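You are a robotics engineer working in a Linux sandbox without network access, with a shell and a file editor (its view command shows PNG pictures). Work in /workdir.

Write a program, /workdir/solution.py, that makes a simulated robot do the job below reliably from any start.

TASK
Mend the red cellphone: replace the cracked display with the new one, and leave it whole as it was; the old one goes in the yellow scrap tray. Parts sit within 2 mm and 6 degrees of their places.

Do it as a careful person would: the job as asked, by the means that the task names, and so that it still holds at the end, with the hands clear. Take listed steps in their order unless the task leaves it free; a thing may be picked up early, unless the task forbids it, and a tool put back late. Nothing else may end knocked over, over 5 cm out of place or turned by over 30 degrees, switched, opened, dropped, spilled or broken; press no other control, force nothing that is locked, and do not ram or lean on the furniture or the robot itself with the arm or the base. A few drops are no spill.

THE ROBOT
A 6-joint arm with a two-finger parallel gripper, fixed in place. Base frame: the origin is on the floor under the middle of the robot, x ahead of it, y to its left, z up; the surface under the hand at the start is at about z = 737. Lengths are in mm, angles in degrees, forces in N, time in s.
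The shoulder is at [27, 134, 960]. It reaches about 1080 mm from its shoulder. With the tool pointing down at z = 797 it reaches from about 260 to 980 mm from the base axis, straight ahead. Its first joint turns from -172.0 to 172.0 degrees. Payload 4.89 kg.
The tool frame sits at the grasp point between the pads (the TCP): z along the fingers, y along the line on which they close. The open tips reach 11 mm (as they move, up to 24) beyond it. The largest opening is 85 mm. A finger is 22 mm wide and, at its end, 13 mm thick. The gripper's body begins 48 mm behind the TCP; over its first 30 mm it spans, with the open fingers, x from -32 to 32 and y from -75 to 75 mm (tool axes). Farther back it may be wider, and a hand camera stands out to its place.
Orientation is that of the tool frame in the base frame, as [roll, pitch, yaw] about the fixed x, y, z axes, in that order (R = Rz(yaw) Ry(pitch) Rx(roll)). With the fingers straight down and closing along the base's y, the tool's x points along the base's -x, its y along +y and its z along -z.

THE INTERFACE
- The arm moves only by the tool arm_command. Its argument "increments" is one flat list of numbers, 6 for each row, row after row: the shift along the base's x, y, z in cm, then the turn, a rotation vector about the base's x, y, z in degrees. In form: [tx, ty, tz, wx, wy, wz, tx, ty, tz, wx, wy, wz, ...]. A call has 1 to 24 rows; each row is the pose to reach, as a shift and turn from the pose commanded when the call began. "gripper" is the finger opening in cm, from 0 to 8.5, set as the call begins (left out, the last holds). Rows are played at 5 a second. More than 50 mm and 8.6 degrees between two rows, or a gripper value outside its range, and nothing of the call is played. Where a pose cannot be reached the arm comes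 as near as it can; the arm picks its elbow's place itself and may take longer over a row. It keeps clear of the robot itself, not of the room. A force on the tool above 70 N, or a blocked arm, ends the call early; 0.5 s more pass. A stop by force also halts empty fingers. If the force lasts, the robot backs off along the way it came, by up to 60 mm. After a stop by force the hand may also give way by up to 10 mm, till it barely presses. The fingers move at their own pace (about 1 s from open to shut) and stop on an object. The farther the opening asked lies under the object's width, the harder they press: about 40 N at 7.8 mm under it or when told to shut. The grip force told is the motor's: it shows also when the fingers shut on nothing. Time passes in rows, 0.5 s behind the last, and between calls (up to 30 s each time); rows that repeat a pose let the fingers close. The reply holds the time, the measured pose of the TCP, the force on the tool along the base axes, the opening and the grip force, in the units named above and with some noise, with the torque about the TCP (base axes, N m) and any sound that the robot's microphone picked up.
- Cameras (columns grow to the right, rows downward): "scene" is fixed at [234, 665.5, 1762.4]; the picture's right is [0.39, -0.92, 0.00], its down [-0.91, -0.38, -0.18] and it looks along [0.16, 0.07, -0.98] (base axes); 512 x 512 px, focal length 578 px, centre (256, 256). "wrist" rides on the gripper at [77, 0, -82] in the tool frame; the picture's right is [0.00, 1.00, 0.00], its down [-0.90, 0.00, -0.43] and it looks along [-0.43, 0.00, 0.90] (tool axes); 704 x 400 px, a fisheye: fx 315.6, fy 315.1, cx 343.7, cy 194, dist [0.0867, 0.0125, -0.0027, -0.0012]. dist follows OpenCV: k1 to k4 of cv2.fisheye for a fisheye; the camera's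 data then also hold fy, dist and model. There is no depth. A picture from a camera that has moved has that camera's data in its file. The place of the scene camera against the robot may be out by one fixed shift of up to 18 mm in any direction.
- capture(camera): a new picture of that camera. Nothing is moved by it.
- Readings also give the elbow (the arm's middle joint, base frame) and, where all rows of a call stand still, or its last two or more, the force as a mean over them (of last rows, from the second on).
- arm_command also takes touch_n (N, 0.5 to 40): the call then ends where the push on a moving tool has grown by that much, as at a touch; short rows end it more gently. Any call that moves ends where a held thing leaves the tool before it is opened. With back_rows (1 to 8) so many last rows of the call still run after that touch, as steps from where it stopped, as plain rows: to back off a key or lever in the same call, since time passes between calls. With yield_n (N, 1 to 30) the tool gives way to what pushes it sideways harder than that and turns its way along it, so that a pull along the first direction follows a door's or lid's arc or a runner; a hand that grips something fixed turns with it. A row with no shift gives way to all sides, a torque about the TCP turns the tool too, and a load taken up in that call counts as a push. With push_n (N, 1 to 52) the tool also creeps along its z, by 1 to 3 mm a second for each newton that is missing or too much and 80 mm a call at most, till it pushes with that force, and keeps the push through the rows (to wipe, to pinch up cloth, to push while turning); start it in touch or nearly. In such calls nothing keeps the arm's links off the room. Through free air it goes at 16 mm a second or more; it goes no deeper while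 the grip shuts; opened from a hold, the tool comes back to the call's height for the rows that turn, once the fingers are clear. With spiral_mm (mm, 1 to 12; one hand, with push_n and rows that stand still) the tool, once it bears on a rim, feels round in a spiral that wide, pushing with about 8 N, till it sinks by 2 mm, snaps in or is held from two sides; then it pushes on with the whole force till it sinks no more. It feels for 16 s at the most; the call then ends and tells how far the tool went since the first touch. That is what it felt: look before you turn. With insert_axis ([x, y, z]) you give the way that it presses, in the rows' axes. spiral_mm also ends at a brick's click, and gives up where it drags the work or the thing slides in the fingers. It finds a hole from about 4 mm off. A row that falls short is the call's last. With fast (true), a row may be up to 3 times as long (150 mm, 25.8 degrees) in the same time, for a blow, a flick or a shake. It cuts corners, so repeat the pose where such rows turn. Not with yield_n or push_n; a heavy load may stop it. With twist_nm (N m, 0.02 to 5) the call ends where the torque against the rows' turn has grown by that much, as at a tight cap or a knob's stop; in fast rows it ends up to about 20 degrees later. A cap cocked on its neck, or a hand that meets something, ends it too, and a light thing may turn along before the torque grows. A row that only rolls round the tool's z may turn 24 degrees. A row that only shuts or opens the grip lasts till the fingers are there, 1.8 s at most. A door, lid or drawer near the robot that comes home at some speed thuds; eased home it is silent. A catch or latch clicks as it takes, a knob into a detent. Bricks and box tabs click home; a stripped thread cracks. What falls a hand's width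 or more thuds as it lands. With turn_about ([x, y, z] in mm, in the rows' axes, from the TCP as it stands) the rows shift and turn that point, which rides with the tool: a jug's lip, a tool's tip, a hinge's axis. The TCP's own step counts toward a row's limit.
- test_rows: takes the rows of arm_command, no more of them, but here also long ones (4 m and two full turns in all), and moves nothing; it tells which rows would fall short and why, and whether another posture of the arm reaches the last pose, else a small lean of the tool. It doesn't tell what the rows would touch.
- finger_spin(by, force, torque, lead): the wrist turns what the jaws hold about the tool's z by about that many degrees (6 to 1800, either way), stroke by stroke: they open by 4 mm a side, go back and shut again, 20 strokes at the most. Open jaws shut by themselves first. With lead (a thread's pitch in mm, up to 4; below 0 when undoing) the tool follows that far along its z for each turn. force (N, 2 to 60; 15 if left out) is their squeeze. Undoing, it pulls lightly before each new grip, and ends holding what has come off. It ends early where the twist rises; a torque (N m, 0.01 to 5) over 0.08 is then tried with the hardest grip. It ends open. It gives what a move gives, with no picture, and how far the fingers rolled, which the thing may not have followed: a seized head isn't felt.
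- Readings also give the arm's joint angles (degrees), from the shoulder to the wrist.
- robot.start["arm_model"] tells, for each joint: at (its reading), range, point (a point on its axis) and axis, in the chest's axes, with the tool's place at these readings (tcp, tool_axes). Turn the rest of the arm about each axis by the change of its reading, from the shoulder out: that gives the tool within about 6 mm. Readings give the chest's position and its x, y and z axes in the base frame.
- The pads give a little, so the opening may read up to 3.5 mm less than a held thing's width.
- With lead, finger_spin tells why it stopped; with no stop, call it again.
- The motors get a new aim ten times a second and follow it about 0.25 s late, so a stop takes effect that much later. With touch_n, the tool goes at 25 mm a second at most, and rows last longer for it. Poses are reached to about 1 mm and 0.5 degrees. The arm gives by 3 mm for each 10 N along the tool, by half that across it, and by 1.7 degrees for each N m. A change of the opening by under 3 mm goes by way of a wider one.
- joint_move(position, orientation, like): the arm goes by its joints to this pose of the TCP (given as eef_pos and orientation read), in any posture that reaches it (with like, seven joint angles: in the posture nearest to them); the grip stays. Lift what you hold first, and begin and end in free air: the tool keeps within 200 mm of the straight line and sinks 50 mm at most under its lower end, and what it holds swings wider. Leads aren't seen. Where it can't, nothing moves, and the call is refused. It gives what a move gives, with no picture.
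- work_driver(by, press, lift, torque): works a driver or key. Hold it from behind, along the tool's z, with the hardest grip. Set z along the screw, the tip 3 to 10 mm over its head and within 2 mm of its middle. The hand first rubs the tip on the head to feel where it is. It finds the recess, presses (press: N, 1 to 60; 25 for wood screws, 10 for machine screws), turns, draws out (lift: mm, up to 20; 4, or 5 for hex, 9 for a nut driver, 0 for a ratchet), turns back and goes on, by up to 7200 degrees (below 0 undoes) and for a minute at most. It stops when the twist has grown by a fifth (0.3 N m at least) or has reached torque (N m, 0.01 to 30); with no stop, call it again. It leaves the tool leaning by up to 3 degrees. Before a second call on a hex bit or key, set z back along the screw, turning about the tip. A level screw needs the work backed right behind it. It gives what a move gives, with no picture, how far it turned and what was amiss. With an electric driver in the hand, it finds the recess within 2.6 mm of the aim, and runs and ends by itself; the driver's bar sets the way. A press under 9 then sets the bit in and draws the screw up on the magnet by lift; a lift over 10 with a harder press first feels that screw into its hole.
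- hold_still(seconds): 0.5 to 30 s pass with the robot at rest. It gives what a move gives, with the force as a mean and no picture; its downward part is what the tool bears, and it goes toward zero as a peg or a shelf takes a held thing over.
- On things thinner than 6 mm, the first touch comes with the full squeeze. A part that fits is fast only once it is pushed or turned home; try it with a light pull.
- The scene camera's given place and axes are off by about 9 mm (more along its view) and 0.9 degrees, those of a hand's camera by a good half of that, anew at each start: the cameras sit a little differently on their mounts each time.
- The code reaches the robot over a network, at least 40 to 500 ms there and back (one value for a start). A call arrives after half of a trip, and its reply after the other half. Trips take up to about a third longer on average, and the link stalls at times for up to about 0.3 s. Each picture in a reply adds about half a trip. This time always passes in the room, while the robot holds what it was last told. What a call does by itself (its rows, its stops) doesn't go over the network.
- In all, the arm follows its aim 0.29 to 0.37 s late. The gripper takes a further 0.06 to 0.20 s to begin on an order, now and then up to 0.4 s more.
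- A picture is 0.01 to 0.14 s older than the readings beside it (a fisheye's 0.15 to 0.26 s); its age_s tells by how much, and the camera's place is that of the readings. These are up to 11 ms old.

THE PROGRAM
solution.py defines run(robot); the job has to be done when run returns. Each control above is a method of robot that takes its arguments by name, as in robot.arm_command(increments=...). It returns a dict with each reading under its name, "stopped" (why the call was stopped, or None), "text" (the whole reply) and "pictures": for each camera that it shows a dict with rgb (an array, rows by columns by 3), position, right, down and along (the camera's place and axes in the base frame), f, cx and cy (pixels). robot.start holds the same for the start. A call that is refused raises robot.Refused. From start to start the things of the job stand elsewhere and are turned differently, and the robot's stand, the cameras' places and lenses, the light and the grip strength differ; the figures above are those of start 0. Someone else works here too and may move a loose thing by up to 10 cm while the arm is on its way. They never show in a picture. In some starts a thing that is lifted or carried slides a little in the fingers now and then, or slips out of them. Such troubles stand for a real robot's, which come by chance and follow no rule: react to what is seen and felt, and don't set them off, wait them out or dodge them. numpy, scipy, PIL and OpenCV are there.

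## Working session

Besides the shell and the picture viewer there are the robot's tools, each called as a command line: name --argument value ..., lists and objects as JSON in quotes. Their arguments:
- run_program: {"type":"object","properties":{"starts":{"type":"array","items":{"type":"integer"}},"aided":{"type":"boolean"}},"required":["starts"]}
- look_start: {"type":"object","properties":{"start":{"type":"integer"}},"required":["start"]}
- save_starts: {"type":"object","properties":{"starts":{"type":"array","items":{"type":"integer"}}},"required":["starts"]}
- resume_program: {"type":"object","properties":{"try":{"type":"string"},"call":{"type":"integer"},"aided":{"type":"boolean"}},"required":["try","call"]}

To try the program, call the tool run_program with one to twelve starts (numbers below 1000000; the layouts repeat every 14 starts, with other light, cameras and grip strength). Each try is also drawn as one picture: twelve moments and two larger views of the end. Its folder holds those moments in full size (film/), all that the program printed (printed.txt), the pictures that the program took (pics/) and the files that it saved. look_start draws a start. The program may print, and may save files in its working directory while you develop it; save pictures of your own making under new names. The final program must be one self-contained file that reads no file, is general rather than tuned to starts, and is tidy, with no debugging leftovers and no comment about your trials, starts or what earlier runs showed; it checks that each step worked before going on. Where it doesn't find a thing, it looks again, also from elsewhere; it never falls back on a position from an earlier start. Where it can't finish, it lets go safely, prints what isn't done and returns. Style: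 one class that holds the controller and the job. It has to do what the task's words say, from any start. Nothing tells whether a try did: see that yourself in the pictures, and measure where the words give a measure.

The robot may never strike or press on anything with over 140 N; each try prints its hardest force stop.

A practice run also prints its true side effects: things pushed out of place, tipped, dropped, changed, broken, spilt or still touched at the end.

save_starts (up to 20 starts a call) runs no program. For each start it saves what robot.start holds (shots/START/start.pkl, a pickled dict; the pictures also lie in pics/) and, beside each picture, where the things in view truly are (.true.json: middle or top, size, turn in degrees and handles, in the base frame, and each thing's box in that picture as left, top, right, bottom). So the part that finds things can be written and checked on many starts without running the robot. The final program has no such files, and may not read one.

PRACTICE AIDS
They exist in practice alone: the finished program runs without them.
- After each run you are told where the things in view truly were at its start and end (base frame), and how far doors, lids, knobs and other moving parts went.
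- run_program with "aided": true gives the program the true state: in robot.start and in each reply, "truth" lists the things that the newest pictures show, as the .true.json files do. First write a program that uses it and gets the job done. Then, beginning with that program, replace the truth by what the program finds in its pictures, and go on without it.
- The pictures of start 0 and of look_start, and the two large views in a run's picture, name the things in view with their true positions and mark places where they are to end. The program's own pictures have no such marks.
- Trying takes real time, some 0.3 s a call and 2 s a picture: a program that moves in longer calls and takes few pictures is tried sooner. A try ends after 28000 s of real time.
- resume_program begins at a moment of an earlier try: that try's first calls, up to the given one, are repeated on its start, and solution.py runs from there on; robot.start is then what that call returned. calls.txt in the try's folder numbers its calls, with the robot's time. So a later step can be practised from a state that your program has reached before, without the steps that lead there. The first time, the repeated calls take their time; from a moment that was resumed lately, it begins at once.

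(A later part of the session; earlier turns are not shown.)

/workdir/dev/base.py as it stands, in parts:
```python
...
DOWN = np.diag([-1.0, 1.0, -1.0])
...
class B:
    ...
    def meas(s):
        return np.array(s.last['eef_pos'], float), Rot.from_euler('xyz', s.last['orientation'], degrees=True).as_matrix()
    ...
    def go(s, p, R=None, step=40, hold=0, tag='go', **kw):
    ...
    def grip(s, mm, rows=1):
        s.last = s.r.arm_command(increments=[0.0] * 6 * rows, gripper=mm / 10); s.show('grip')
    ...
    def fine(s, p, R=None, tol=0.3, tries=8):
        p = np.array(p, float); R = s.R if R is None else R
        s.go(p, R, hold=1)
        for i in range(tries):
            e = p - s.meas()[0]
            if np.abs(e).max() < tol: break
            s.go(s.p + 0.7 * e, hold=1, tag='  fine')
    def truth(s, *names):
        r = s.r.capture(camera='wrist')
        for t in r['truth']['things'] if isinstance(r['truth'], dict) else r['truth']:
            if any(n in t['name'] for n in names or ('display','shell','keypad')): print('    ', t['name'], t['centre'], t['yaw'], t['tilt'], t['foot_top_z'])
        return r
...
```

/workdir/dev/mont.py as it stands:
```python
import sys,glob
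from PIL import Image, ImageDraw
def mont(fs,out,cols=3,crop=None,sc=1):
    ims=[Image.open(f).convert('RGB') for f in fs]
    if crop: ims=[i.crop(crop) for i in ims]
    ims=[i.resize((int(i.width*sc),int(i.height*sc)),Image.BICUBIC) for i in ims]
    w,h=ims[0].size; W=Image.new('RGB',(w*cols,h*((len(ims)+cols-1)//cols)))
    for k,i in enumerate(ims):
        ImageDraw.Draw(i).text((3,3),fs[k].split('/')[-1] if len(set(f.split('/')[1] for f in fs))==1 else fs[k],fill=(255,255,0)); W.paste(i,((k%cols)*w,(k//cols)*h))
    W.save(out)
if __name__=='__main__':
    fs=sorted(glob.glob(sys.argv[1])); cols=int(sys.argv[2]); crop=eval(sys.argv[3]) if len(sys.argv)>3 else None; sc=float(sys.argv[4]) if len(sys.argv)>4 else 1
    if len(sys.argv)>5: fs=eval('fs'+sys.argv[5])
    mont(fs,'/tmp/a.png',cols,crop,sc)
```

resume_program --try "runs/007_start0" --call 59 --aided true

```text
start 0: the program ran to its end; ended at 168 s after 55 calls; force stops 0; side effects: kp cracked is still touched; picture: runs/008_start0/film.png
truly, at the start (base frame, mm): keypad middle [323.0, 700.0, 762.0], turned -90.0 degrees; new display middle [278.0, 832.0, 743.0], turned -77.0 degrees; cellphone body middle [350.0, 700.0, 756.0], turned -90.0 degrees; display bezel middle [375.0, 700.0, 761.0], turned -90.0 degrees; red front shell middle [350.0, 700.0, 762.0], turned -90.0 degrees; cracked display middle [375.0, 700.0, 761.0], turned -90.0 degrees; scrap top [452.0, 572.0, 741.0], turned -85.0 degrees; orange cloth middle [349.0, 309.0, 749.0]; yellow neck ring middle [552.0, 193.0, 740.0], turned -90.0 degrees; mist pump middle [555.0, 115.0, 749.0], turned 174.0 degrees; pink cloth middle [534.0, 363.0, 752.0]; purple bottle middle [552.0, 25.0, 787.0], turned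 -90.0 degrees; leaflet middle [724.0, 25.0, 868.0], turned -90.0 degrees
truly, at the end (base frame, mm): keypad middle [323.0, 700.0, 762.0], turned -90.0 degrees; new display middle [278.0, 832.0, 743.0], turned -77.0 degrees; cellphone body middle [350.0, 700.0, 756.0], turned -90.0 degrees; display bezel middle [258.0, 620.0, 739.0], turned -90.0 degrees; red front shell middle [480.0, 780.0, 740.0], turned -90.0 degrees; cracked display middle [375.0, 703.0, 767.0], turned -90.0 degrees; scrap top [452.0, 572.0, 741.0], turned -85.0 degrees; yellow scrap tray middle [452.0, 572.0, 749.0], turned -85.0 degrees; pink cloth middle [534.0, 363.0, 752.0]; leaflet middle [765.0, 693.0, 868.0], turned -91.0 degrees; orange cloth middle [349.0, 309.0, 749.0]
79.7] F [0.6, 0.1, -0.4] T [-0.02, 0.02, 0.0] open 34.9 18.8 stop   
go t 144.2 p [372.5, 700.3, 783.8] o [179.9, -0.3, -179.7] F [-0.1, -0.3, 0.2] T [-0.01, 0.02, -0.02] open 34.9 18.8 stop stopped in row 6: the force on the tool changed by as much a  
   d [-2.2  0.1  1.9]
go t 146.1 p [371.8, 701.0, 783.8] o [179.9, -0.3, -179.7] F [2.9, 0.5, 2.2] T [0.0, 0.0, -0.03] open 34.9 19.2 stop   [2.0, 0.19, 2.24]
   d [-2.9  0.8  1.9]
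go t 147.8 p [371.4, 701.1, 789.7] o [179.9, -0.3, -179.7] F [-0.3, 0.7, 0.4] T [-0.01, -0.02, -0.02] open 34.9 19.2 stop   
OFF (0, -2)
go t 148.9 p [373.3, 699.7, 788.7] o [179.9, -0.3, -179.7] F [-0.2, 0.0, 0.3] T [-0.01, -0.02, 0.01] open 34.9 19.4 stop   
go t 150.9 p [374.1, 697.4, 783.9] o [179.9, -0.3, -179.7] F [-0.1, 0.3, -0.4] T [0.03, -0.01, -0.02] open 34.9 19.2 stop stopped in row 8: the force on the tool changed by as much a  
   d [-0.6 -2.8  2. ]
go t 152.8 p [374.3, 699.4, 782.7] o [179.8, -0.2, -179.8] F [1.6, 3.2, 1.9] T [0.04, -0.01, -0.07] open 34.9 19.2 stop   [1.5, 2.38, 1.63]
   d [-0.4 -0.8  0.8]
go t 154.5 p [373.4, 699.1, 788.0] o [179.9, -0.3, -179.7] F [0.0, -0.2, -0.1] T [-0.02, 0.03, -0.01] open 34.9 19.2 stop   
OFF (3, 0)
go t 155.6 p [377.4, 701.5, 786.8] o [179.9, -0.3, -179.7] F [-1.3, 0.2, -0.9] T [-0.02, -0.01, -0.02] open 34.9 18.9 stop   
go t 157.3 p [377.4, 701.7, 783.8] o [179.9, -0.2, -179.7] F [0.4, 1.1, -0.3] T [0.02, -0.03, 0.03] open 34.9 19.0 stop stopped in row 6: the force on the tool changed by as much a  
   d [2.7 1.5 1.9]
go t 159.2 p [377.9, 701.0, 783.7] o [-180.0, -0.1, -179.7] F [-0.2, -1.4, 3.7] T [-0.06, -0.11, 0.02] open 34.9 19.6 stop   [-0.68, -0.43, 4.03]
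   d [3.2 0.8 1.8]
go t 160.9 p [378.0, 700.8, 788.6] o [179.9, -0.3, -179.7] F [0.0, 0.2, 0.2] T [0.02, 0.02, 0.01] open 34.9 19.4 stop   
OFF (0, 3)
go t 162.0 p [374.8, 703.1, 787.4] o [179.9, -0.3, -179.7] F [0.4, 0.1, 0.1] T [-0.01, 0.01, -0.02] open 34.9 19.5 stop   
go t 164.6 p [375.3, 702.0, 783.6] o [179.9, -0.3, -179.7] F [-0.1, -0.4, 0.6] T [0.01, 0.02, 0.01] open 34.9 19.4 stop stopped in row 10: the force on the tool changed by as much   
   d [0.6 1.8 1.7]
go t 166.5 p [375.0, 702.9, 783.6] o [179.8, -0.3, -179.7] F [0.0, -0.5, 1.9] T [0.01, 0.04, -0.01] open 34.9 19.4 stop   [0.82, -0.93, 2.36]
   d [0.3 2.7 1.7]
go t 168.2 p [374.8, 702.7, 788.8] o [179.9, -0.3, -179.7] F [0.5, 1.0, 0.0] T [-0.01, 0.04, 0.01] open 34.9 19.3 stop   
     cracked display [375.0, 703.0, 767.0] -90.0 0 [765.0, 768.0]
```

```bash
cd /workdir; cat runs/008_start0/printed.txt | cut -c1-190;  python3 dev/mont.py 'runs/008_start0/pics/*wrist.png' 3 '(220,130,470,350)' 2.4 '[-5:]'; tail -2 runs/008_start0/calls.txt
```

```text
go t 89.2 p [375.2, 701.3, 799.4] o [179.8, -0.3, -179.7] F [0.1, 0.4, -0.4] T [0.01, 0.03, 0.03] open 40.5 0.0 stop   
go t 90.2 p [375.4, 701.6, 784.8] o [179.8, -0.3, -179.7] F [0.2, -0.6, -0.7] T [-0.01, 0.01, 0.0] open 40.5 0.0 stop   
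  fine t 91.3 p [376.1, 700.0, 784.9] o [179.7, -0.3, -179.7] F [0.0, -0.5, 0.0] T [0.03, 0.03, 0.0] open 40.5 0.1 stop   
  fine t 92.5 p [374.0, 699.2, 785.8] o [179.8, -0.3, -179.7] F [0.1, 0.1, -0.1] T [0.01, 0.0, 0.0] open 40.5 0.0 stop   
  fine t 93.5 p [375.8, 700.0, 784.5] o [179.8, -0.3, -179.7] F [0.6, -0.4, 0.0] T [-0.04, 0.0, 0.02] open 40.5 0.1 stop   
  fine t 94.7 p [375.2, 701.1, 785.5] o [179.7, -0.3, -179.7] F [-0.2, 0.4, -0.3] T [0.0, 0.01, 0.01] open 40.5 0.0 stop   
  fine t 95.8 p [374.5, 699.5, 785.6] o [179.8, -0.3, -179.7] F [0.6, 0.6, -0.4] T [0.01, 0.02, 0.0] open 40.5 0.0 stop   
  fine t 96.9 p [375.7, 699.9, 785.5] o [179.8, -0.3, -179.7] F [-0.4, -0.1, 0.3] T [-0.01, 0.0, -0.02] open 40.5 0.0 stop   
  fine t 98.0 p [374.7, 699.7, 784.3] o [179.8, -0.3, -179.7] F [1.0, 0.0, 0.2] T [0.02, -0.01, 0.0] open 40.5 0.1 stop   
  fine t 99.1 p [374.5, 699.5, 785.8] o [179.8, -0.3, -179.7] F [0.2, 0.6, -0.2] T [0.0, 0.02, 0.02] open 40.5 0.1 stop   
go t 101.0 p [374.9, 700.4, 781.3] o [179.8, -0.3, -179.7] F [0.6, -0.2, 0.1] T [-0.02, 0.01, 0.03] open 40.5 0.0 stop stopped in row 7: the force on the tool changed by as much a  
     cracked display [375.0, 700.0, 761.0] -90.0 0 [759.0, 762.0]
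grip t 102.8 p [374.7, 700.2, 781.9] o [-180.0, -0.2, -179.7] F [-1.3, 0.0, 2.6] T [-0.09, -0.08, -0.02] open 34.9 19.4 stop   [0.21, -0.51, 1.85]
     cracked display [375.0, 700.0, 761.0] -90.0 0 [759.0, 762.0]
go t 104.6 p [374.8, 700.2, 783.1] o [179.9, -0.3, -179.7] F [0.9, 0.5, -0.2] T [-0.01, -0.01, -0.05] open 34.9 19.1 stop   [0.1, 0.09, 0.17]
     cracked display [375.0, 700.0, 762.0] -90.0 0 [760.0, 763.0]
go t 106.2 p [373.9, 699.2, 789.0] o [179.9, -0.3, -179.7] F [-0.3, 0.2, -0.3] T [-0.01, 0.0, -0.01] open 34.9 19.3 stop   [-0.03, -0.23, 0.17]
     cracked display [374.0, 699.0, 767.0] -90.0 0 [766.0, 769.0]
OFF (0, 0)
go t 107.4 p [374.1, 699.2, 787.0] o [179.9, -0.3, -179.7] F [0.1, 0.2, -0.5] T [0.0, -0.03, 0.02] open 34.9 19.3 stop   
go t 109.9 p [374.6, 699.5, 782.0] o [179.9, -0.2, -179.8] F [0.5, 1.3, -0.1] T [0.01, -0.04, -0.06] open 34.9 19.1 stop stopped in row 10: the force on the tool changed by as much   
   d [-0.1 -0.7  0.1]
go t 111.8 p [374.5, 700.0, 782.0] o [179.9, -0.1, -179.7] F [3.1, 0.4, 1.1] T [-0.06, -0.06, 0.0] open 34.9 19.3 stop   [2.75, 0.6, 2.11]
   d [-0.2 -0.2  0.1]
go t 113.5 p [374.6, 699.9, 787.6] o [179.9, -0.3, -179.7] F [-0.4, 0.2, -0.2] T [-0.04, -0.01, -0.02] open 34.9 19.3 stop   
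OFF (1, 0)
go t 114.6 p [375.6, 700.2, 788.4] o [179.9, -0.3, -179.7] F [-0.2, 0.2, -0.3] T [-0.01, 0.0, -0.01] open 34.9 19.4 stop   
go t 117.3 p [375.8, 699.7, 783.3] o [179.9, -0.3, -179.7] F [-1.5, 1.1, -0.5] T [0.02, 0.02, 0.01] open 34.9 18.7 stop stopped in row 11: the force on the tool changed by as much   
   d [ 1.1 -0.5  1.4]
go t 119.2 p [375.4, 700.5, 782.7] o [179.9, -0.2, -179.7] F [-2.3, 0.3, 3.3] T [-0.02, -0.04, -0.08] open 34.9 19.7 stop   [-1.38, -0.34, 3.21]
   d [0.7 0.3 0.8]
go t 120.9 p [375.7, 700.4, 787.3] o [179.9, -0.3, -179.7] F [-0.7, -0.4, 0.2] T [-0.03, -0.02, 0.02] open 34.9 18.4 stop   
OFF (0, 1)
go t 122.0 p [373.9, 701.8, 787.4] o [179.9, -0.3, -179.7] F [0.4, -0.3, -0.9] T [-0.01, 0.0, 0.01] open 34.9 19.4 stop   
go t 124.4 p [374.2, 701.9, 783.8] o [179.9, -0.3, -179.7] F [0.6, 0.7, 0.2] T [0.0, 0.02, 0.0] open 34.9 18.9 stop stopped in row 9: the force on the tool changed by as much a  
   d [-0.5  1.7  1.9]
go t 126.3 p [374.2, 702.0, 783.8] o [179.8, -0.3, -179.7] F [-0.1, -0.5, 3.4] T [0.04, 0.0, 0.0] open 34.9 18.6 stop   [-0.36, -0.94, 4.08]
   d [-0.5  1.8  1.9]
go t 128.0 p [373.3, 701.7, 788.6] o [179.9, -0.3, -179.7] F [0.4, 0.4, 0.5] T [0.01, 0.01, 0.01] open 34.9 19.3 stop   
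OFF (2, 0)
go t 129.1 p [377.3, 700.0, 787.4] o [179.9, -0.3, -179.7] F [0.5, -0.1, 0.2] T [-0.01, 0.01, -0.02] open 34.9 18.8 stop   
go t 131.2 p [376.9, 699.5, 783.9] o [179.9, -0.3, -179.7] F [-1.1, 0.6, 0.8] T [-0.04, 0.0, 0.0] open 34.9 18.6 stop stopped in row 8: the force on the tool changed by as much a  
   d [ 2.2 -0.7  2. ]
go t 133.2 p [376.9, 699.5, 783.8] o [180.0, -0.1, -179.7] F [-1.3, 0.1, 4.0] T [-0.05, -0.06, -0.01] open 34.9 19.3 stop   [-0.46, -0.69, 4.19]
   d [ 2.2 -0.7  1.9]
go t 134.9 p [376.8, 699.4, 787.4] o [179.9, -0.3, -179.7] F [-0.1, 0.3, 0.2] T [0.04, -0.04, -0.06] open 34.9 18.8 stop   
OFF (0, 2)
go t 136.0 p [374.9, 701.6, 786.1] o [179.9, -0.3, -179.7] F [0.2, 0.2, -0.5] T [-0.04, -0.01, -0.02] open 34.9 19.0 stop   
go t 137.7 p [375.1, 702.2, 783.8] o [179.9, -0.3, -179.7] F [0.3, 0.0, 0.5] T [0.0, 0.01, -0.03] open 34.9 19.1 stop stopped in row 6: the force on the tool changed by as much a  
   d [0.4 2.  1.9]
go t 139.6 p [375.0, 702.2, 783.8] o [179.8, -0.3, -179.7] F [-1.5, -1.3, 4.2] T [0.02, 0.02, 0.04] open 34.9 19.6 stop   [-0.7, -1.12, 3.79]
   d [0.3 2.  1.9]
go t 141.3 p [374.2, 702.5, 787.8] o [179.9, -0.3, -179.7] F [-0.6, 0.5, -0.5] T [0.03, 0.0, -0.01] open 34.9 19.3 stop   
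OFF (-2, 0)
go t 142.4 p [372.4, 699.6, 787.7] o [179.9, -0.3, -179.7] F [0.6, 0.1, -0.4] T [-0.02, 0.02, 0.0] open 34.9 18.8 stop   
go t 144.2 p [372.5, 700.3, 783.8] o [179.9, -0.3, -179.7] F [-0.1, -0.3, 0.2] T [-0.01, 0.02, -0.02] open 34.9 18.8 stop stopped in row 6: the force on the tool changed by as much a  
   d [-2.2  0.1  1.9]
go t 146.1 p [371.8, 701.0, 783.8] o [179.9, -0.3, -179.7] F [2.9, 0.5, 2.2] T [0.0, 0.0, -0.03] open 34.9 19.2 stop   [2.0, 0.19, 2.24]
   d [-2.9  0.8  1.9]
go t 147.8 p [371.4, 701.1, 789.7] o [179.9, -0.3, -179.7] F [-0.3, 0.7, 0.4] T [-0.01, -0.02, -0.02] open 34.9 19.2 stop   
OFF (0, -2)
go t 148.9 p [373.3, 699.7, 788.7] o [179.9, -0.3, -179.7] F [-0.2, 0.0, 0.3] T [-0.01, -0.02, 0.01] open 34.9 19.4 stop   
go t 150.9 p [374.1, 697.4, 783.9] o [179.9, -0.3, -179.7] F [-0.1, 0.3, -0.4] T [0.03, -0.01, -0.02] open 34.9 19.2 stop stopped in row 8: the force on the tool changed by as much a  
   d [-0.6 -2.8  2. ]
go t 152.8 p [374.3, 699.4, 782.7] o [179.8, -0.2, -179.8] F [1.6, 3.2, 1.9] T [0.04, -0.01, -0.07] open 34.9 19.2 stop   [1.5, 2.38, 1.63]
   d [-0.4 -0.8  0.8]
go t 154.5 p [373.4, 699.1, 788.0] o [179.9, -0.3, -179.7] F [0.0, -0.2, -0.1] T [-0.02, 0.03, -0.01] open 34.9 19.2 stop   
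OFF (3, 0)
go t 155.6 p [377.4, 701.5, 786.8] o [179.9, -0.3, -179.7] F [-1.3, 0.2, -0.9] T [-0.02, -0.01, -0.02] open 34.9 18.9 stop   
go t 157.3 p [377.4, 701.7, 783.8] o [179.9, -0.2, -179.7] F [0.4, 1.1, -0.3] T [0.02, -0.03, 0.03] open 34.9 19.0 stop stopped in row 6: the force on the tool changed by as much a  
   d [2.7 1.5 1.9]
go t 159.2 p [377.9, 701.0, 783.7] o [-180.0, -0.1, -179.7] F [-0.2, -1.4, 3.7] T [-0.06, -0.11, 0.02] open 34.9 19.6 stop   [-0.68, -0.43, 4.03]
   d [3.2 0.8 1.8]
go t 160.9 p [378.0, 700.8, 788.6] o [179.9, -0.3, -179.7] F [0.0, 0.2, 0.2] T [0.02, 0.02, 0.01] open 34.9 19.4 stop   
OFF (0, 3)
go t 162.0 p [374.8, 703.1, 787.4] o [179.9, -0.3, -179.7] F [0.4, 0.1, 0.1] T [-0.01, 0.01, -0.02] open 34.9 19.5 stop   
go t 164.6 p [375.3, 702.0, 783.6] o [179.9, -0.3, -179.7] F [-0.1, -0.4, 0.6] T [0.01, 0.02, 0.01] open 34.9 19.4 stop stopped in row 10: the force on the tool changed by as much   
   d [0.6 1.8 1.7]
go t 166.5 p [375.0, 702.9, 783.6] o [179.8, -0.3, -179.7] F [0.0, -0.5, 1.9] T [0.01, 0.04, -0.01] open 34.9 19.4 stop   [0.82, -0.93, 2.36]
   d [0.3 2.7 1.7]
go t 168.2 p [374.8, 702.7, 788.8] o [179.9, -0.3, -179.7] F [0.5, 1.0, 0.0] T [-0.01, 0.04, 0.01] open 34.9 19.3 stop   
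     cracked display [375.0, 703.0, 767.0] -90.0 0 [765.0, 768.0]
113 168.2 s arm_command
114 168.3 s capture
```

View /tmp/a.png

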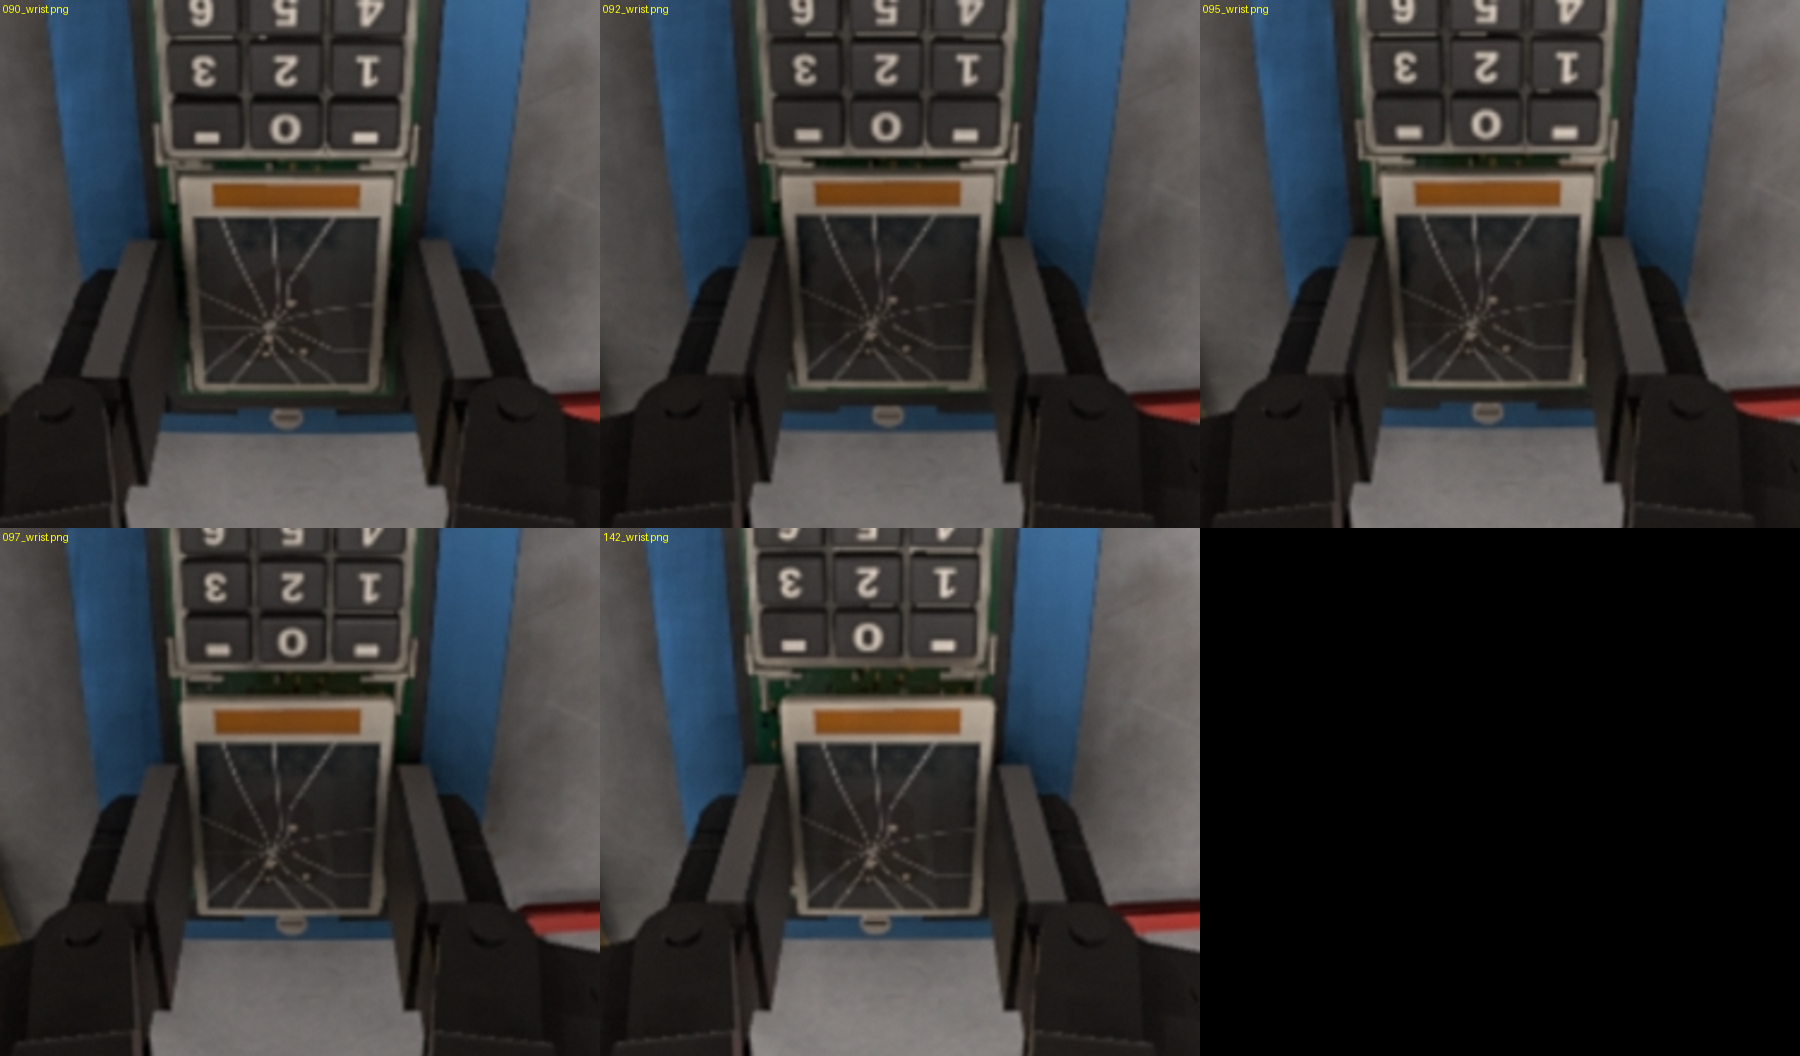

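```bash
cd /workdir; cat dev/base.py > solution.py; cat >> solution.py <<'EOF'
def put(b,xy,z,name,N=8):
    b.fine([*xy,z+5],tol=0.7,tries=3)
    b.go([*b.p[:2],z-4],step=0.7,touch_n=3)
    for i in range(N):
        b.go(b.p+[0,0,-1],step=0.5,hold=3)
    b.truth(name)
def run(robot):
    b = B(robot)
    put(b,[374.7,700.2],782,'cracked',2)
    b.go(b.p+[0,0,1.5],hold=1)
    b.grip(42,2)
    b.go([375,700,805],hold=1); b.truth('cracked')
    b.go([258,620,800],DOWN,hold=1,gripper=4.6)
    b.fine([258,620,765],tol=0.7,tries=3)
    b.go([*b.p[:2],750],step=1,touch_n=2)
    b.grip(34,3); off=b.meas()[0]-[258,620,737]
    b.go(b.p+[0,0,45],step=5,hold=1); b.truth('bezel')
    b.go([375,700,800],step=20,hold=1)
    put(b,np.array([375,700])+off[:2],782,'bezel',8)
    b.go(b.p+[0,0,7],step=1,hold=1)
    b.go(b.p+[0,0,3],step=1,hold=3);b.truth('bezel')
EOF
```

```text
(no output)
```

resume_program --try "runs/008_start0" --call 113 --aided true

```text
start 0: the program ran to its end; ended at 214 s after 31 calls; force stops 0; side effects: kp bezel is still touched; picture: runs/009_start0/film.png
truly, at the start (base frame, mm): keypad middle [323.0, 700.0, 762.0], turned -90.0 degrees; new display middle [278.0, 832.0, 743.0], turned -77.0 degrees; cellphone body middle [350.0, 700.0, 756.0], turned -90.0 degrees; display bezel middle [375.0, 700.0, 761.0], turned -90.0 degrees; red front shell middle [350.0, 700.0, 762.0], turned -90.0 degrees; cracked display middle [375.0, 700.0, 761.0], turned -90.0 degrees; scrap top [452.0, 572.0, 741.0], turned -85.0 degrees; orange cloth middle [349.0, 309.0, 749.0]; yellow neck ring middle [552.0, 193.0, 740.0], turned -90.0 degrees; mist pump middle [555.0, 115.0, 749.0], turned 174.0 degrees; pink cloth middle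 [534.0, 363.0, 752.0]; purple bottle middle [552.0, 25.0, 787.0], turned -90.0 degrees; leaflet middle [724.0, 25.0, 868.0], turned -90.0 degrees
truly, at the end (base frame, mm): keypad middle [323.0, 700.0, 762.0], turned -90.0 degrees; new display middle [278.0, 832.0, 743.0], turned -77.0 degrees; cellphone body middle [350.0, 700.0, 756.0], turned -90.0 degrees; display bezel middle [374.0, 701.0, 767.0], turned -90.0 degrees; red front shell middle [480.0, 780.0, 740.0], turned -90.0 degrees; cracked display middle [375.0, 700.0, 761.0], turned -90.0 degrees; scrap top [452.0, 572.0, 741.0], turned -85.0 degrees; yellow scrap tray middle [452.0, 572.0, 749.0], turned -85.0 degrees; pink cloth middle [534.0, 363.0, 752.0]; leaflet middle [765.0, 693.0, 868.0], turned -91.0 degrees; orange cloth middle [349.0, 309.0, 749.0]
0.6, -0.6] T [0.0, 0.01, 0.01] open 46.1 0.1 stop   
go t 185.6 p [259.1, 620.7, 758.6] o [179.8, 0.1, 179.8] F [0.6, 0.6, 0.5] T [-0.02, 0.0, 0.01] open 46.5 0.3 stop stopped in row 10: the force on the tool changed by as much   
grip t 187.3 p [258.3, 620.5, 759.8] o [179.9, 0.1, 179.8] F [0.9, -3.0, 3.1] T [-0.04, -0.02, -0.04] open 38.3 19.3 stop   [0.34, -1.32, 2.22]
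go t 190.0 p [258.3, 621.4, 803.9] o [179.9, 0.1, 179.8] F [0.5, -0.7, -0.1] T [0.0, 0.0, -0.01] open 38.3 18.9 stop   
     display bezel [257.0, 621.0, 783.0] -90.0 1 [781.0, 786.0]
go t 192.6 p [375.1, 700.6, 800.5] o [179.9, 0.1, 179.8] F [0.4, 0.1, 0.1] T [0.03, -0.02, -0.01] open 38.3 19.1 stop   
go t 193.7 p [375.0, 700.9, 787.3] o [179.8, 0.1, 179.8] F [0.0, -0.6, 0.6] T [-0.01, 0.0, -0.01] open 38.3 19.3 stop   
go t 196.0 p [374.4, 702.1, 784.3] o [179.9, 0.1, 179.8] F [-0.5, -0.3, -0.3] T [0.01, -0.02, 0.0] open 38.3 19.1 stop stopped in row 9: the force on the tool changed by as much a  
go t 197.7 p [373.3, 702.3, 784.4] o [179.9, 0.1, 179.8] F [-0.3, 0.6, 3.0] T [-0.07, 0.02, 0.02] open 38.3 18.9 stop   [-0.27, -0.05, 1.9]
go t 199.4 p [373.6, 701.8, 784.4] o [179.9, 0.1, 179.8] F [-0.7, 0.4, 4.6] T [-0.05, 0.01, -0.04] open 38.3 19.1 stop   [-0.62, 1.13, 4.48]
go t 201.1 p [374.4, 702.2, 784.3] o [-180.0, 0.1, 179.8] F [-0.7, 0.0, 7.2] T [-0.15, 0.05, -0.03] open 38.3 18.6 stop   [-1.4, -0.9, 6.6]
go t 202.8 p [375.1, 701.9, 784.2] o [179.9, 0.1, 179.8] F [0.5, 0.8, 5.2] T [-0.09, 0.04, -0.02] open 38.3 19.4 stop   [0.03, 1.58, 6.13]
go t 204.5 p [375.0, 701.9, 783.5] o [-180.0, 0.2, 179.8] F [1.6, 0.0, 8.5] T [-0.12, 0.02, 0.02] open 38.3 18.7 stop   [0.71, 0.61, 7.75]
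go t 206.2 p [375.3, 701.8, 783.0] o [-179.9, 0.2, 179.8] F [-1.0, -1.0, 9.9] T [-0.2, 0.03, -0.05] open 38.3 19.4 stop   [-0.99, -1.07, 9.92]
go t 207.9 p [375.7, 701.7, 782.4] o [-179.9, 0.2, 179.8] F [-0.3, -1.9, 10.3] T [-0.24, 0.01, 0.01] open 38.3 18.5 stop   [-1.73, -0.77, 10.5]
go t 209.6 p [375.6, 701.4, 781.7] o [-180.0, 0.2, 179.8] F [0.8, -1.1, 11.6] T [-0.16, 0.02, -0.01] open 38.3 19.0 stop   [0.37, -0.76, 12.06]
     display bezel [375.0, 701.0, 762.0] -90.0 5 [759.0, 766.0]
go t 212.0 p [373.8, 701.6, 782.8] o [179.8, 0.1, 179.8] F [-0.2, 0.3, 0.7] T [-0.03, 0.01, 0.01] open 38.3 18.9 stop   
go t 213.9 p [374.8, 701.3, 786.1] o [179.9, 0.1, 179.8] F [0.8, -0.1, 0.3] T [0.03, 0.01, 0.01] open 38.3 18.7 stop   [0.11, 0.11, 0.09]
     display bezel [374.0, 701.0, 767.0] -90.0 5 [763.0, 770.0]
```

```bash
cd /workdir; cat runs/009_start0/printed.txt | cut -c1-190;  python3 dev/mont.py 'runs/009_start0/pics/*wrist.png' 3 '(220,130,470,350)' 2.4 '[-5:]'; cat runs/009_start0/calls.txt | tail -22
```

```text
go t 170.0 p [374.7, 700.5, 786.8] o [179.9, -0.3, -179.7] F [-0.2, 0.0, 0.5] T [0.0, 0.0, -0.03] open 34.6 19.2 stop   
go t 172.1 p [375.3, 700.7, 782.0] o [180.0, -0.2, -179.7] F [0.0, -0.4, 0.7] T [-0.04, -0.01, 0.04] open 34.6 18.9 stop stopped in row 8: the force on the tool changed by as much a  
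go t 173.8 p [375.3, 700.7, 782.0] o [179.9, -0.3, -179.7] F [-0.1, 0.1, 0.1] T [-0.01, 0.02, 0.01] open 34.6 19.1 stop   [0.13, -0.44, 0.23]
go t 175.5 p [375.3, 700.6, 781.9] o [179.9, -0.3, -179.7] F [0.1, -0.8, 2.5] T [-0.03, 0.02, -0.02] open 34.6 19.6 stop   [0.25, -0.22, 2.31]
     cracked display [375.0, 700.0, 761.0] -90.0 1 [759.0, 763.0]
go t 176.7 p [375.3, 700.4, 783.0] o [179.9, -0.3, -179.7] F [-0.3, -0.1, 0.2] T [-0.01, 0.02, 0.02] open 34.6 19.3 stop   
grip t 178.0 p [375.3, 700.4, 783.1] o [179.9, -0.3, -179.7] F [0.6, -0.4, 0.0] T [-0.01, 0.02, 0.0] open 42.1 0.0 stop   [-0.31, 0.0, 0.11]
go t 179.1 p [375.2, 698.3, 807.1] o [179.9, -0.3, -179.7] F [0.4, -0.3, -0.1] T [0.01, 0.01, 0.01] open 42.1 0.1 stop   
     cracked display [375.0, 700.0, 761.0] -91.0 0 [759.0, 762.0]
go t 180.9 p [256.6, 617.3, 802.7] o [179.7, 0.2, 179.8] F [-0.4, -0.1, 0.3] T [-0.01, 0.0, -0.02] open 46.1 0.1 stop   
go t 182.0 p [257.3, 617.2, 765.3] o [179.7, 0.1, 179.8] F [0.0, 0.2, 0.6] T [-0.01, 0.0, 0.02] open 46.1 0.1 stop   
  fine t 183.1 p [257.6, 620.0, 765.2] o [179.7, 0.1, 179.8] F [0.4, 0.6, -0.6] T [0.0, 0.01, 0.01] open 46.1 0.1 stop   
go t 185.6 p [259.1, 620.7, 758.6] o [179.8, 0.1, 179.8] F [0.6, 0.6, 0.5] T [-0.02, 0.0, 0.01] open 46.5 0.3 stop stopped in row 10: the force on the tool changed by as much   
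grip t 187.3 p [258.3, 620.5, 759.8] o [179.9, 0.1, 179.8] F [0.9, -3.0, 3.1] T [-0.04, -0.02, -0.04] open 38.3 19.3 stop   [0.34, -1.32, 2.22]
go t 190.0 p [258.3, 621.4, 803.9] o [179.9, 0.1, 179.8] F [0.5, -0.7, -0.1] T [0.0, 0.0, -0.01] open 38.3 18.9 stop   
     display bezel [257.0, 621.0, 783.0] -90.0 1 [781.0, 786.0]
go t 192.6 p [375.1, 700.6, 800.5] o [179.9, 0.1, 179.8] F [0.4, 0.1, 0.1] T [0.03, -0.02, -0.01] open 38.3 19.1 stop   
go t 193.7 p [375.0, 700.9, 787.3] o [179.8, 0.1, 179.8] F [0.0, -0.6, 0.6] T [-0.01, 0.0, -0.01] open 38.3 19.3 stop   
go t 196.0 p [374.4, 702.1, 784.3] o [179.9, 0.1, 179.8] F [-0.5, -0.3, -0.3] T [0.01, -0.02, 0.0] open 38.3 19.1 stop stopped in row 9: the force on the tool changed by as much a  
go t 197.7 p [373.3, 702.3, 784.4] o [179.9, 0.1, 179.8] F [-0.3, 0.6, 3.0] T [-0.07, 0.02, 0.02] open 38.3 18.9 stop   [-0.27, -0.05, 1.9]
go t 199.4 p [373.6, 701.8, 784.4] o [179.9, 0.1, 179.8] F [-0.7, 0.4, 4.6] T [-0.05, 0.01, -0.04] open 38.3 19.1 stop   [-0.62, 1.13, 4.48]
go t 201.1 p [374.4, 702.2, 784.3] o [-180.0, 0.1, 179.8] F [-0.7, 0.0, 7.2] T [-0.15, 0.05, -0.03] open 38.3 18.6 stop   [-1.4, -0.9, 6.6]
go t 202.8 p [375.1, 701.9, 784.2] o [179.9, 0.1, 179.8] F [0.5, 0.8, 5.2] T [-0.09, 0.04, -0.02] open 38.3 19.4 stop   [0.03, 1.58, 6.13]
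go t 204.5 p [375.0, 701.9, 783.5] o [-180.0, 0.2, 179.8] F [1.6, 0.0, 8.5] T [-0.12, 0.02, 0.02] open 38.3 18.7 stop   [0.71, 0.61, 7.75]
go t 206.2 p [375.3, 701.8, 783.0] o [-179.9, 0.2, 179.8] F [-1.0, -1.0, 9.9] T [-0.2, 0.03, -0.05] open 38.3 19.4 stop   [-0.99, -1.07, 9.92]
go t 207.9 p [375.7, 701.7, 782.4] o [-179.9, 0.2, 179.8] F [-0.3, -1.9, 10.3] T [-0.24, 0.01, 0.01] open 38.3 18.5 stop   [-1.73, -0.77, 10.5]
go t 209.6 p [375.6, 701.4, 781.7] o [-180.0, 0.2, 179.8] F [0.8, -1.1, 11.6] T [-0.16, 0.02, -0.01] open 38.3 19.0 stop   [0.37, -0.76, 12.06]
     display bezel [375.0, 701.0, 762.0] -90.0 5 [759.0, 766.0]
go t 212.0 p [373.8, 701.6, 782.8] o [179.8, 0.1, 179.8] F [-0.2, 0.3, 0.7] T [-0.03, 0.01, 0.01] open 38.3 18.9 stop   
go t 213.9 p [374.8, 701.3, 786.1] o [179.9, 0.1, 179.8] F [0.8, -0.1, 0.3] T [0.03, 0.01, 0.01] open 38.3 18.7 stop   [0.11, 0.11, 0.09]
     display bezel [374.0, 701.0, 767.0] -90.0 5 [763.0, 770.0]
123 180.9 s arm_command
124 182.0 s arm_command
125 183.1 s arm_command
126 185.6 s arm_command
127 187.3 s arm_command
128 190.0 s arm_command
129 190.0 s capture
130 192.6 s arm_command
131 193.7 s arm_command
132 196.0 s arm_command
133 197.7 s arm_command
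134 199.4 s arm_command
135 201.1 s arm_command
136 202.8 s arm_command
137 204.5 s arm_command
138 206.2 s arm_command
139 207.9 s arm_command
140 209.6 s arm_command
141 209.6 s capture
142 212.0 s arm_command
143 213.9 s arm_command
144 213.9 s capture
```

View /tmp/a.png

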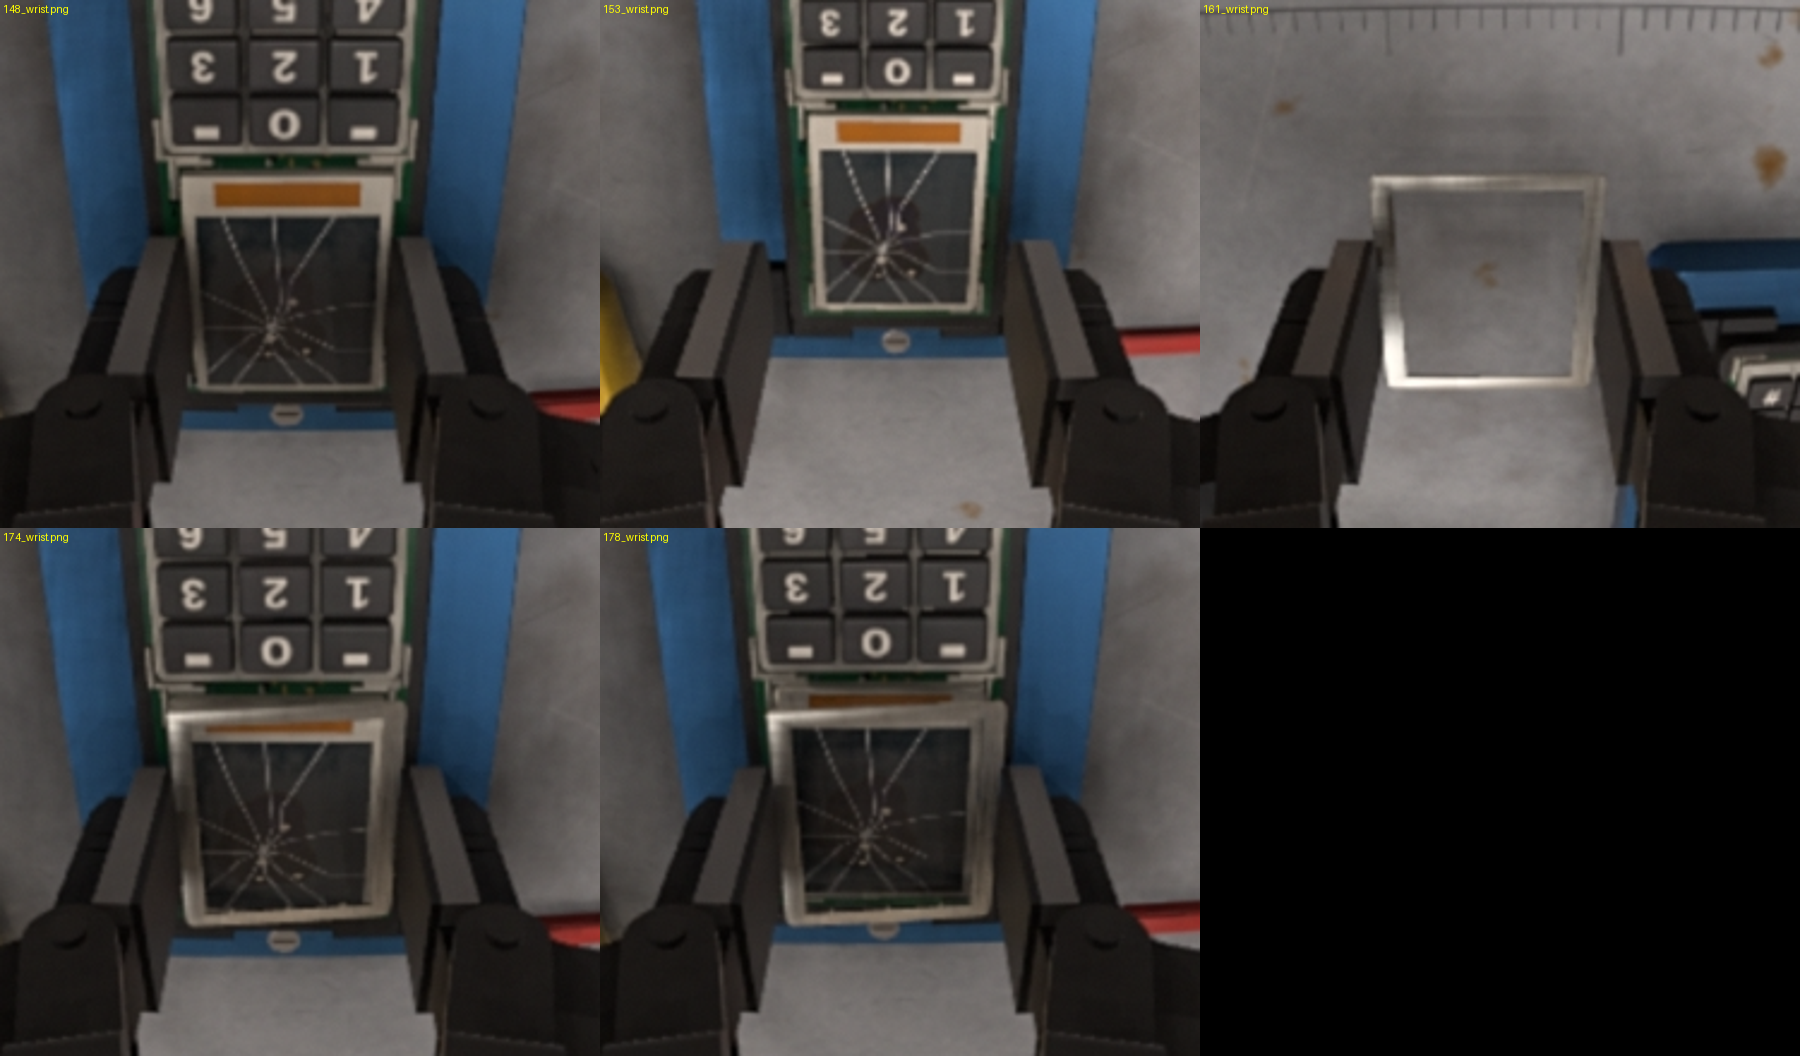

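```bash
cd /workdir; cat >> dev/base.py <<'EOF'
def put(b,home,name,N=8):
    home=np.array(home,float)
    b.fine(home+[0,0,5],tol=0.6,tries=3)
    b.go([*b.p[:2],b.p[2]-9],step=0.7,touch_n=2)
    for i in range(10):
        e=b.meas()[0]-home; F=b.last.get('mean force') or b.last['force']
        print('    e',e.round(1))
        if e[2]<1.0: break
        b.go(b.p+[*(-0.6*e[:2]),-0.3*(2.5-F[2])],hold=3)
    for i in range(N):
        F=b.last.get('mean force') or b.last['force']
        b.go(b.p+[0,0,-1],step=0.5,hold=3); print('    e',(b.meas()[0]-home).round(1))
        if 'heard' in b.last: break
    b.truth(name)
EOF
cat dev/base.py > solution.py; cat >> solution.py <<'EOF'
def run(robot):
    b = B(robot)
    put(b,[375.8,700.3,781.8],'bezel',8)
    b.go(b.p+[0,0,2],step=1,hold=3)
    b.grip(45,2)
    b.go([375,700,805],DOWN,hold=1); b.truth('bezel')
    b.go([480,780,800],DOWN,hold=1,gripper=5.5)
    b.fine([480,780,764],tol=0.7,tries=3)
    b.go([*b.p[:2],750],step=1,touch_n=2)
    b.grip(42,3); off=b.meas()[0]-[480,780,737]
    b.go(b.p+[0,0,45],step=5,hold=1); b.truth('shell')
    b.go([350,700,800],step=20,hold=1)
    put(b,np.array([350,700,759])+off,'shell',10)
    b.go(b.p+[0,0,3],step=1,hold=3);b.truth('shell')
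EOF
```

```text
(no output)
```

resume_program --try "runs/009_start0" --call 130 --aided true

```text
start 0: the program ran to its end; ended at 267 s after 50 calls; force stops 0; side effects: kp front is still touched; picture: runs/010_start0/film.png
truly, at the start (base frame, mm): keypad middle [323.0, 700.0, 762.0], turned -90.0 degrees; new display middle [278.0, 832.0, 743.0], turned -77.0 degrees; cellphone body middle [350.0, 700.0, 756.0], turned -90.0 degrees; display bezel middle [375.0, 700.0, 761.0], turned -90.0 degrees; red front shell middle [350.0, 700.0, 762.0], turned -90.0 degrees; cracked display middle [375.0, 700.0, 761.0], turned -90.0 degrees; scrap top [452.0, 572.0, 741.0], turned -85.0 degrees; orange cloth middle [349.0, 309.0, 749.0]; yellow neck ring middle [552.0, 193.0, 740.0], turned -90.0 degrees; mist pump middle [555.0, 115.0, 749.0], turned 174.0 degrees; pink cloth middle [534.0, 363.0, 752.0]; purple bottle middle [552.0, 25.0, 787.0], turned -90.0 degrees; leaflet middle [724.0, 25.0, 868.0], turned -90.0 degrees
truly, at the end (base frame, mm): keypad middle [323.0, 700.0, 762.0], turned -90.0 degrees; new display middle [278.0, 832.0, 743.0], turned -77.0 degrees; cellphone body middle [350.0, 700.0, 756.0], turned -90.0 degrees; display bezel middle [376.0, 700.0, 761.0], turned -90.0 degrees; red front shell middle [350.0, 700.0, 762.0], turned -90.0 degrees; cracked display middle [375.0, 700.0, 761.0], turned -90.0 degrees; scrap top [452.0, 572.0, 741.0], turned -85.0 degrees; yellow scrap tray middle [452.0, 572.0, 749.0], turned -85.0 degrees; pink cloth middle [534.0, 363.0, 752.0]; orange cloth middle [349.0, 309.0, 749.0]; leaflet middle [765.0, 693.0, 868.0], turned -91.0 degrees
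  fine t 243.6 p [352.4, 700.3, 784.7] o [180.0, 0.1, 179.9] F [0.3, 0.1, -1.0] T [0.01, 0.01, -0.01] open 47.9 23.4 stop   
  fine t 244.7 p [351.4, 699.8, 786.1] o [180.0, 0.1, 179.9] F [-0.2, 0.4, 0.1] T [0.02, 0.01, 0.0] open 47.9 24.1 stop   
  fine t 245.8 p [351.4, 699.8, 786.0] o [180.0, 0.0, 179.9] F [-0.4, 0.7, -0.1] T [0.0, -0.03, -0.01] open 47.9 23.6 stop   
go t 248.2 p [351.2, 700.4, 781.3] o [-180.0, 0.4, 179.9] F [2.0, -1.7, -0.3] T [-0.04, -0.19, 0.02] open 47.9 23.5 stop stopped in row 9: the force on the tool changed by as much a snap 
    e [-0.2  0.4  0.8]
go t 249.9 p [351.4, 700.2, 781.1] o [-180.0, 0.4, 179.9] F [3.3, 1.1, -0.1] T [0.02, -0.14, 0.02] open 47.9 23.4 stop   [4.02, 1.17, -0.99]
    e [0.  0.2 0.6]
go t 251.6 p [351.4, 700.2, 781.1] o [-180.0, 0.4, 179.9] F [4.3, -1.0, 0.3] T [-0.06, -0.15, -0.02] open 47.9 23.1 stop   [3.5, -1.19, -0.2]
    e [0.  0.2 0.6]
go t 253.3 p [351.4, 700.3, 781.1] o [-179.9, 0.3, 179.9] F [1.3, -3.3, 5.0] T [-0.06, -0.1, -0.01] open 47.9 23.8 stop   [0.4, -3.0, 4.41]
    e [0.  0.3 0.6]
go t 255.0 p [351.4, 700.2, 781.1] o [-180.0, 0.4, 179.9] F [2.3, -2.6, 6.5] T [-0.05, -0.08, 0.04] open 47.9 23.6 stop   [2.58, -3.13, 6.25]
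    e [0.  0.2 0.6]
go t 256.7 p [351.3, 700.2, 781.1] o [-180.0, 0.4, 179.8] F [2.2, -3.5, 6.5] T [-0.07, -0.1, 0.0] open 47.9 23.1 stop   [2.65, -3.18, 5.97]
    e [-0.1  0.2  0.6]
go t 258.4 p [351.3, 700.2, 781.1] o [-180.0, 0.4, 179.8] F [2.4, -3.7, 7.7] T [-0.11, -0.11, -0.02] open 47.9 23.6 stop   [2.44, -3.46, 8.12]
    e [-0.1  0.2  0.6]
go t 260.1 p [351.3, 700.2, 781.1] o [-180.0, 0.4, 179.8] F [1.6, -2.9, 9.6] T [-0.11, -0.09, -0.03] open 47.9 23.2 stop   [2.03, -3.22, 9.95]
    e [-0.1  0.2  0.6]
go t 261.8 p [351.3, 700.3, 781.1] o [-180.0, 0.4, 179.8] F [2.3, -5.3, 13.8] T [-0.12, -0.07, 0.02] open 47.9 23.9 stop   [1.58, -5.15, 13.96]
    e [-0.1  0.3  0.6]
go t 263.5 p [351.4, 700.3, 781.0] o [-179.9, 0.3, 179.9] F [-1.1, -7.4, 16.4] T [-0.18, -0.03, -0.02] open 47.9 23.9 stop   [-0.99, -7.14, 16.34]
    e [0.  0.3 0.5]
go t 265.2 p [351.3, 700.3, 781.0] o [-179.9, 0.3, 179.8] F [1.0, -6.3, 16.2] T [-0.16, -0.02, 0.0] open 47.9 23.4 stop   [1.35, -5.84, 15.6]
    e [-0.1  0.3  0.5]
     red front shell [350.0, 700.0, 762.0] -90.0 0 [759.0, 765.0]
go t 267.2 p [351.3, 700.3, 781.0] o [-179.9, 0.3, 179.8] F [1.9, -4.6, 11.9] T [-0.13, -0.02, 0.03] open 47.9 23.6 stop   [1.41, -4.91, 12.47]
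     red front shell [350.0, 700.0, 762.0] -90.0 0 [759.0, 765.0]
```

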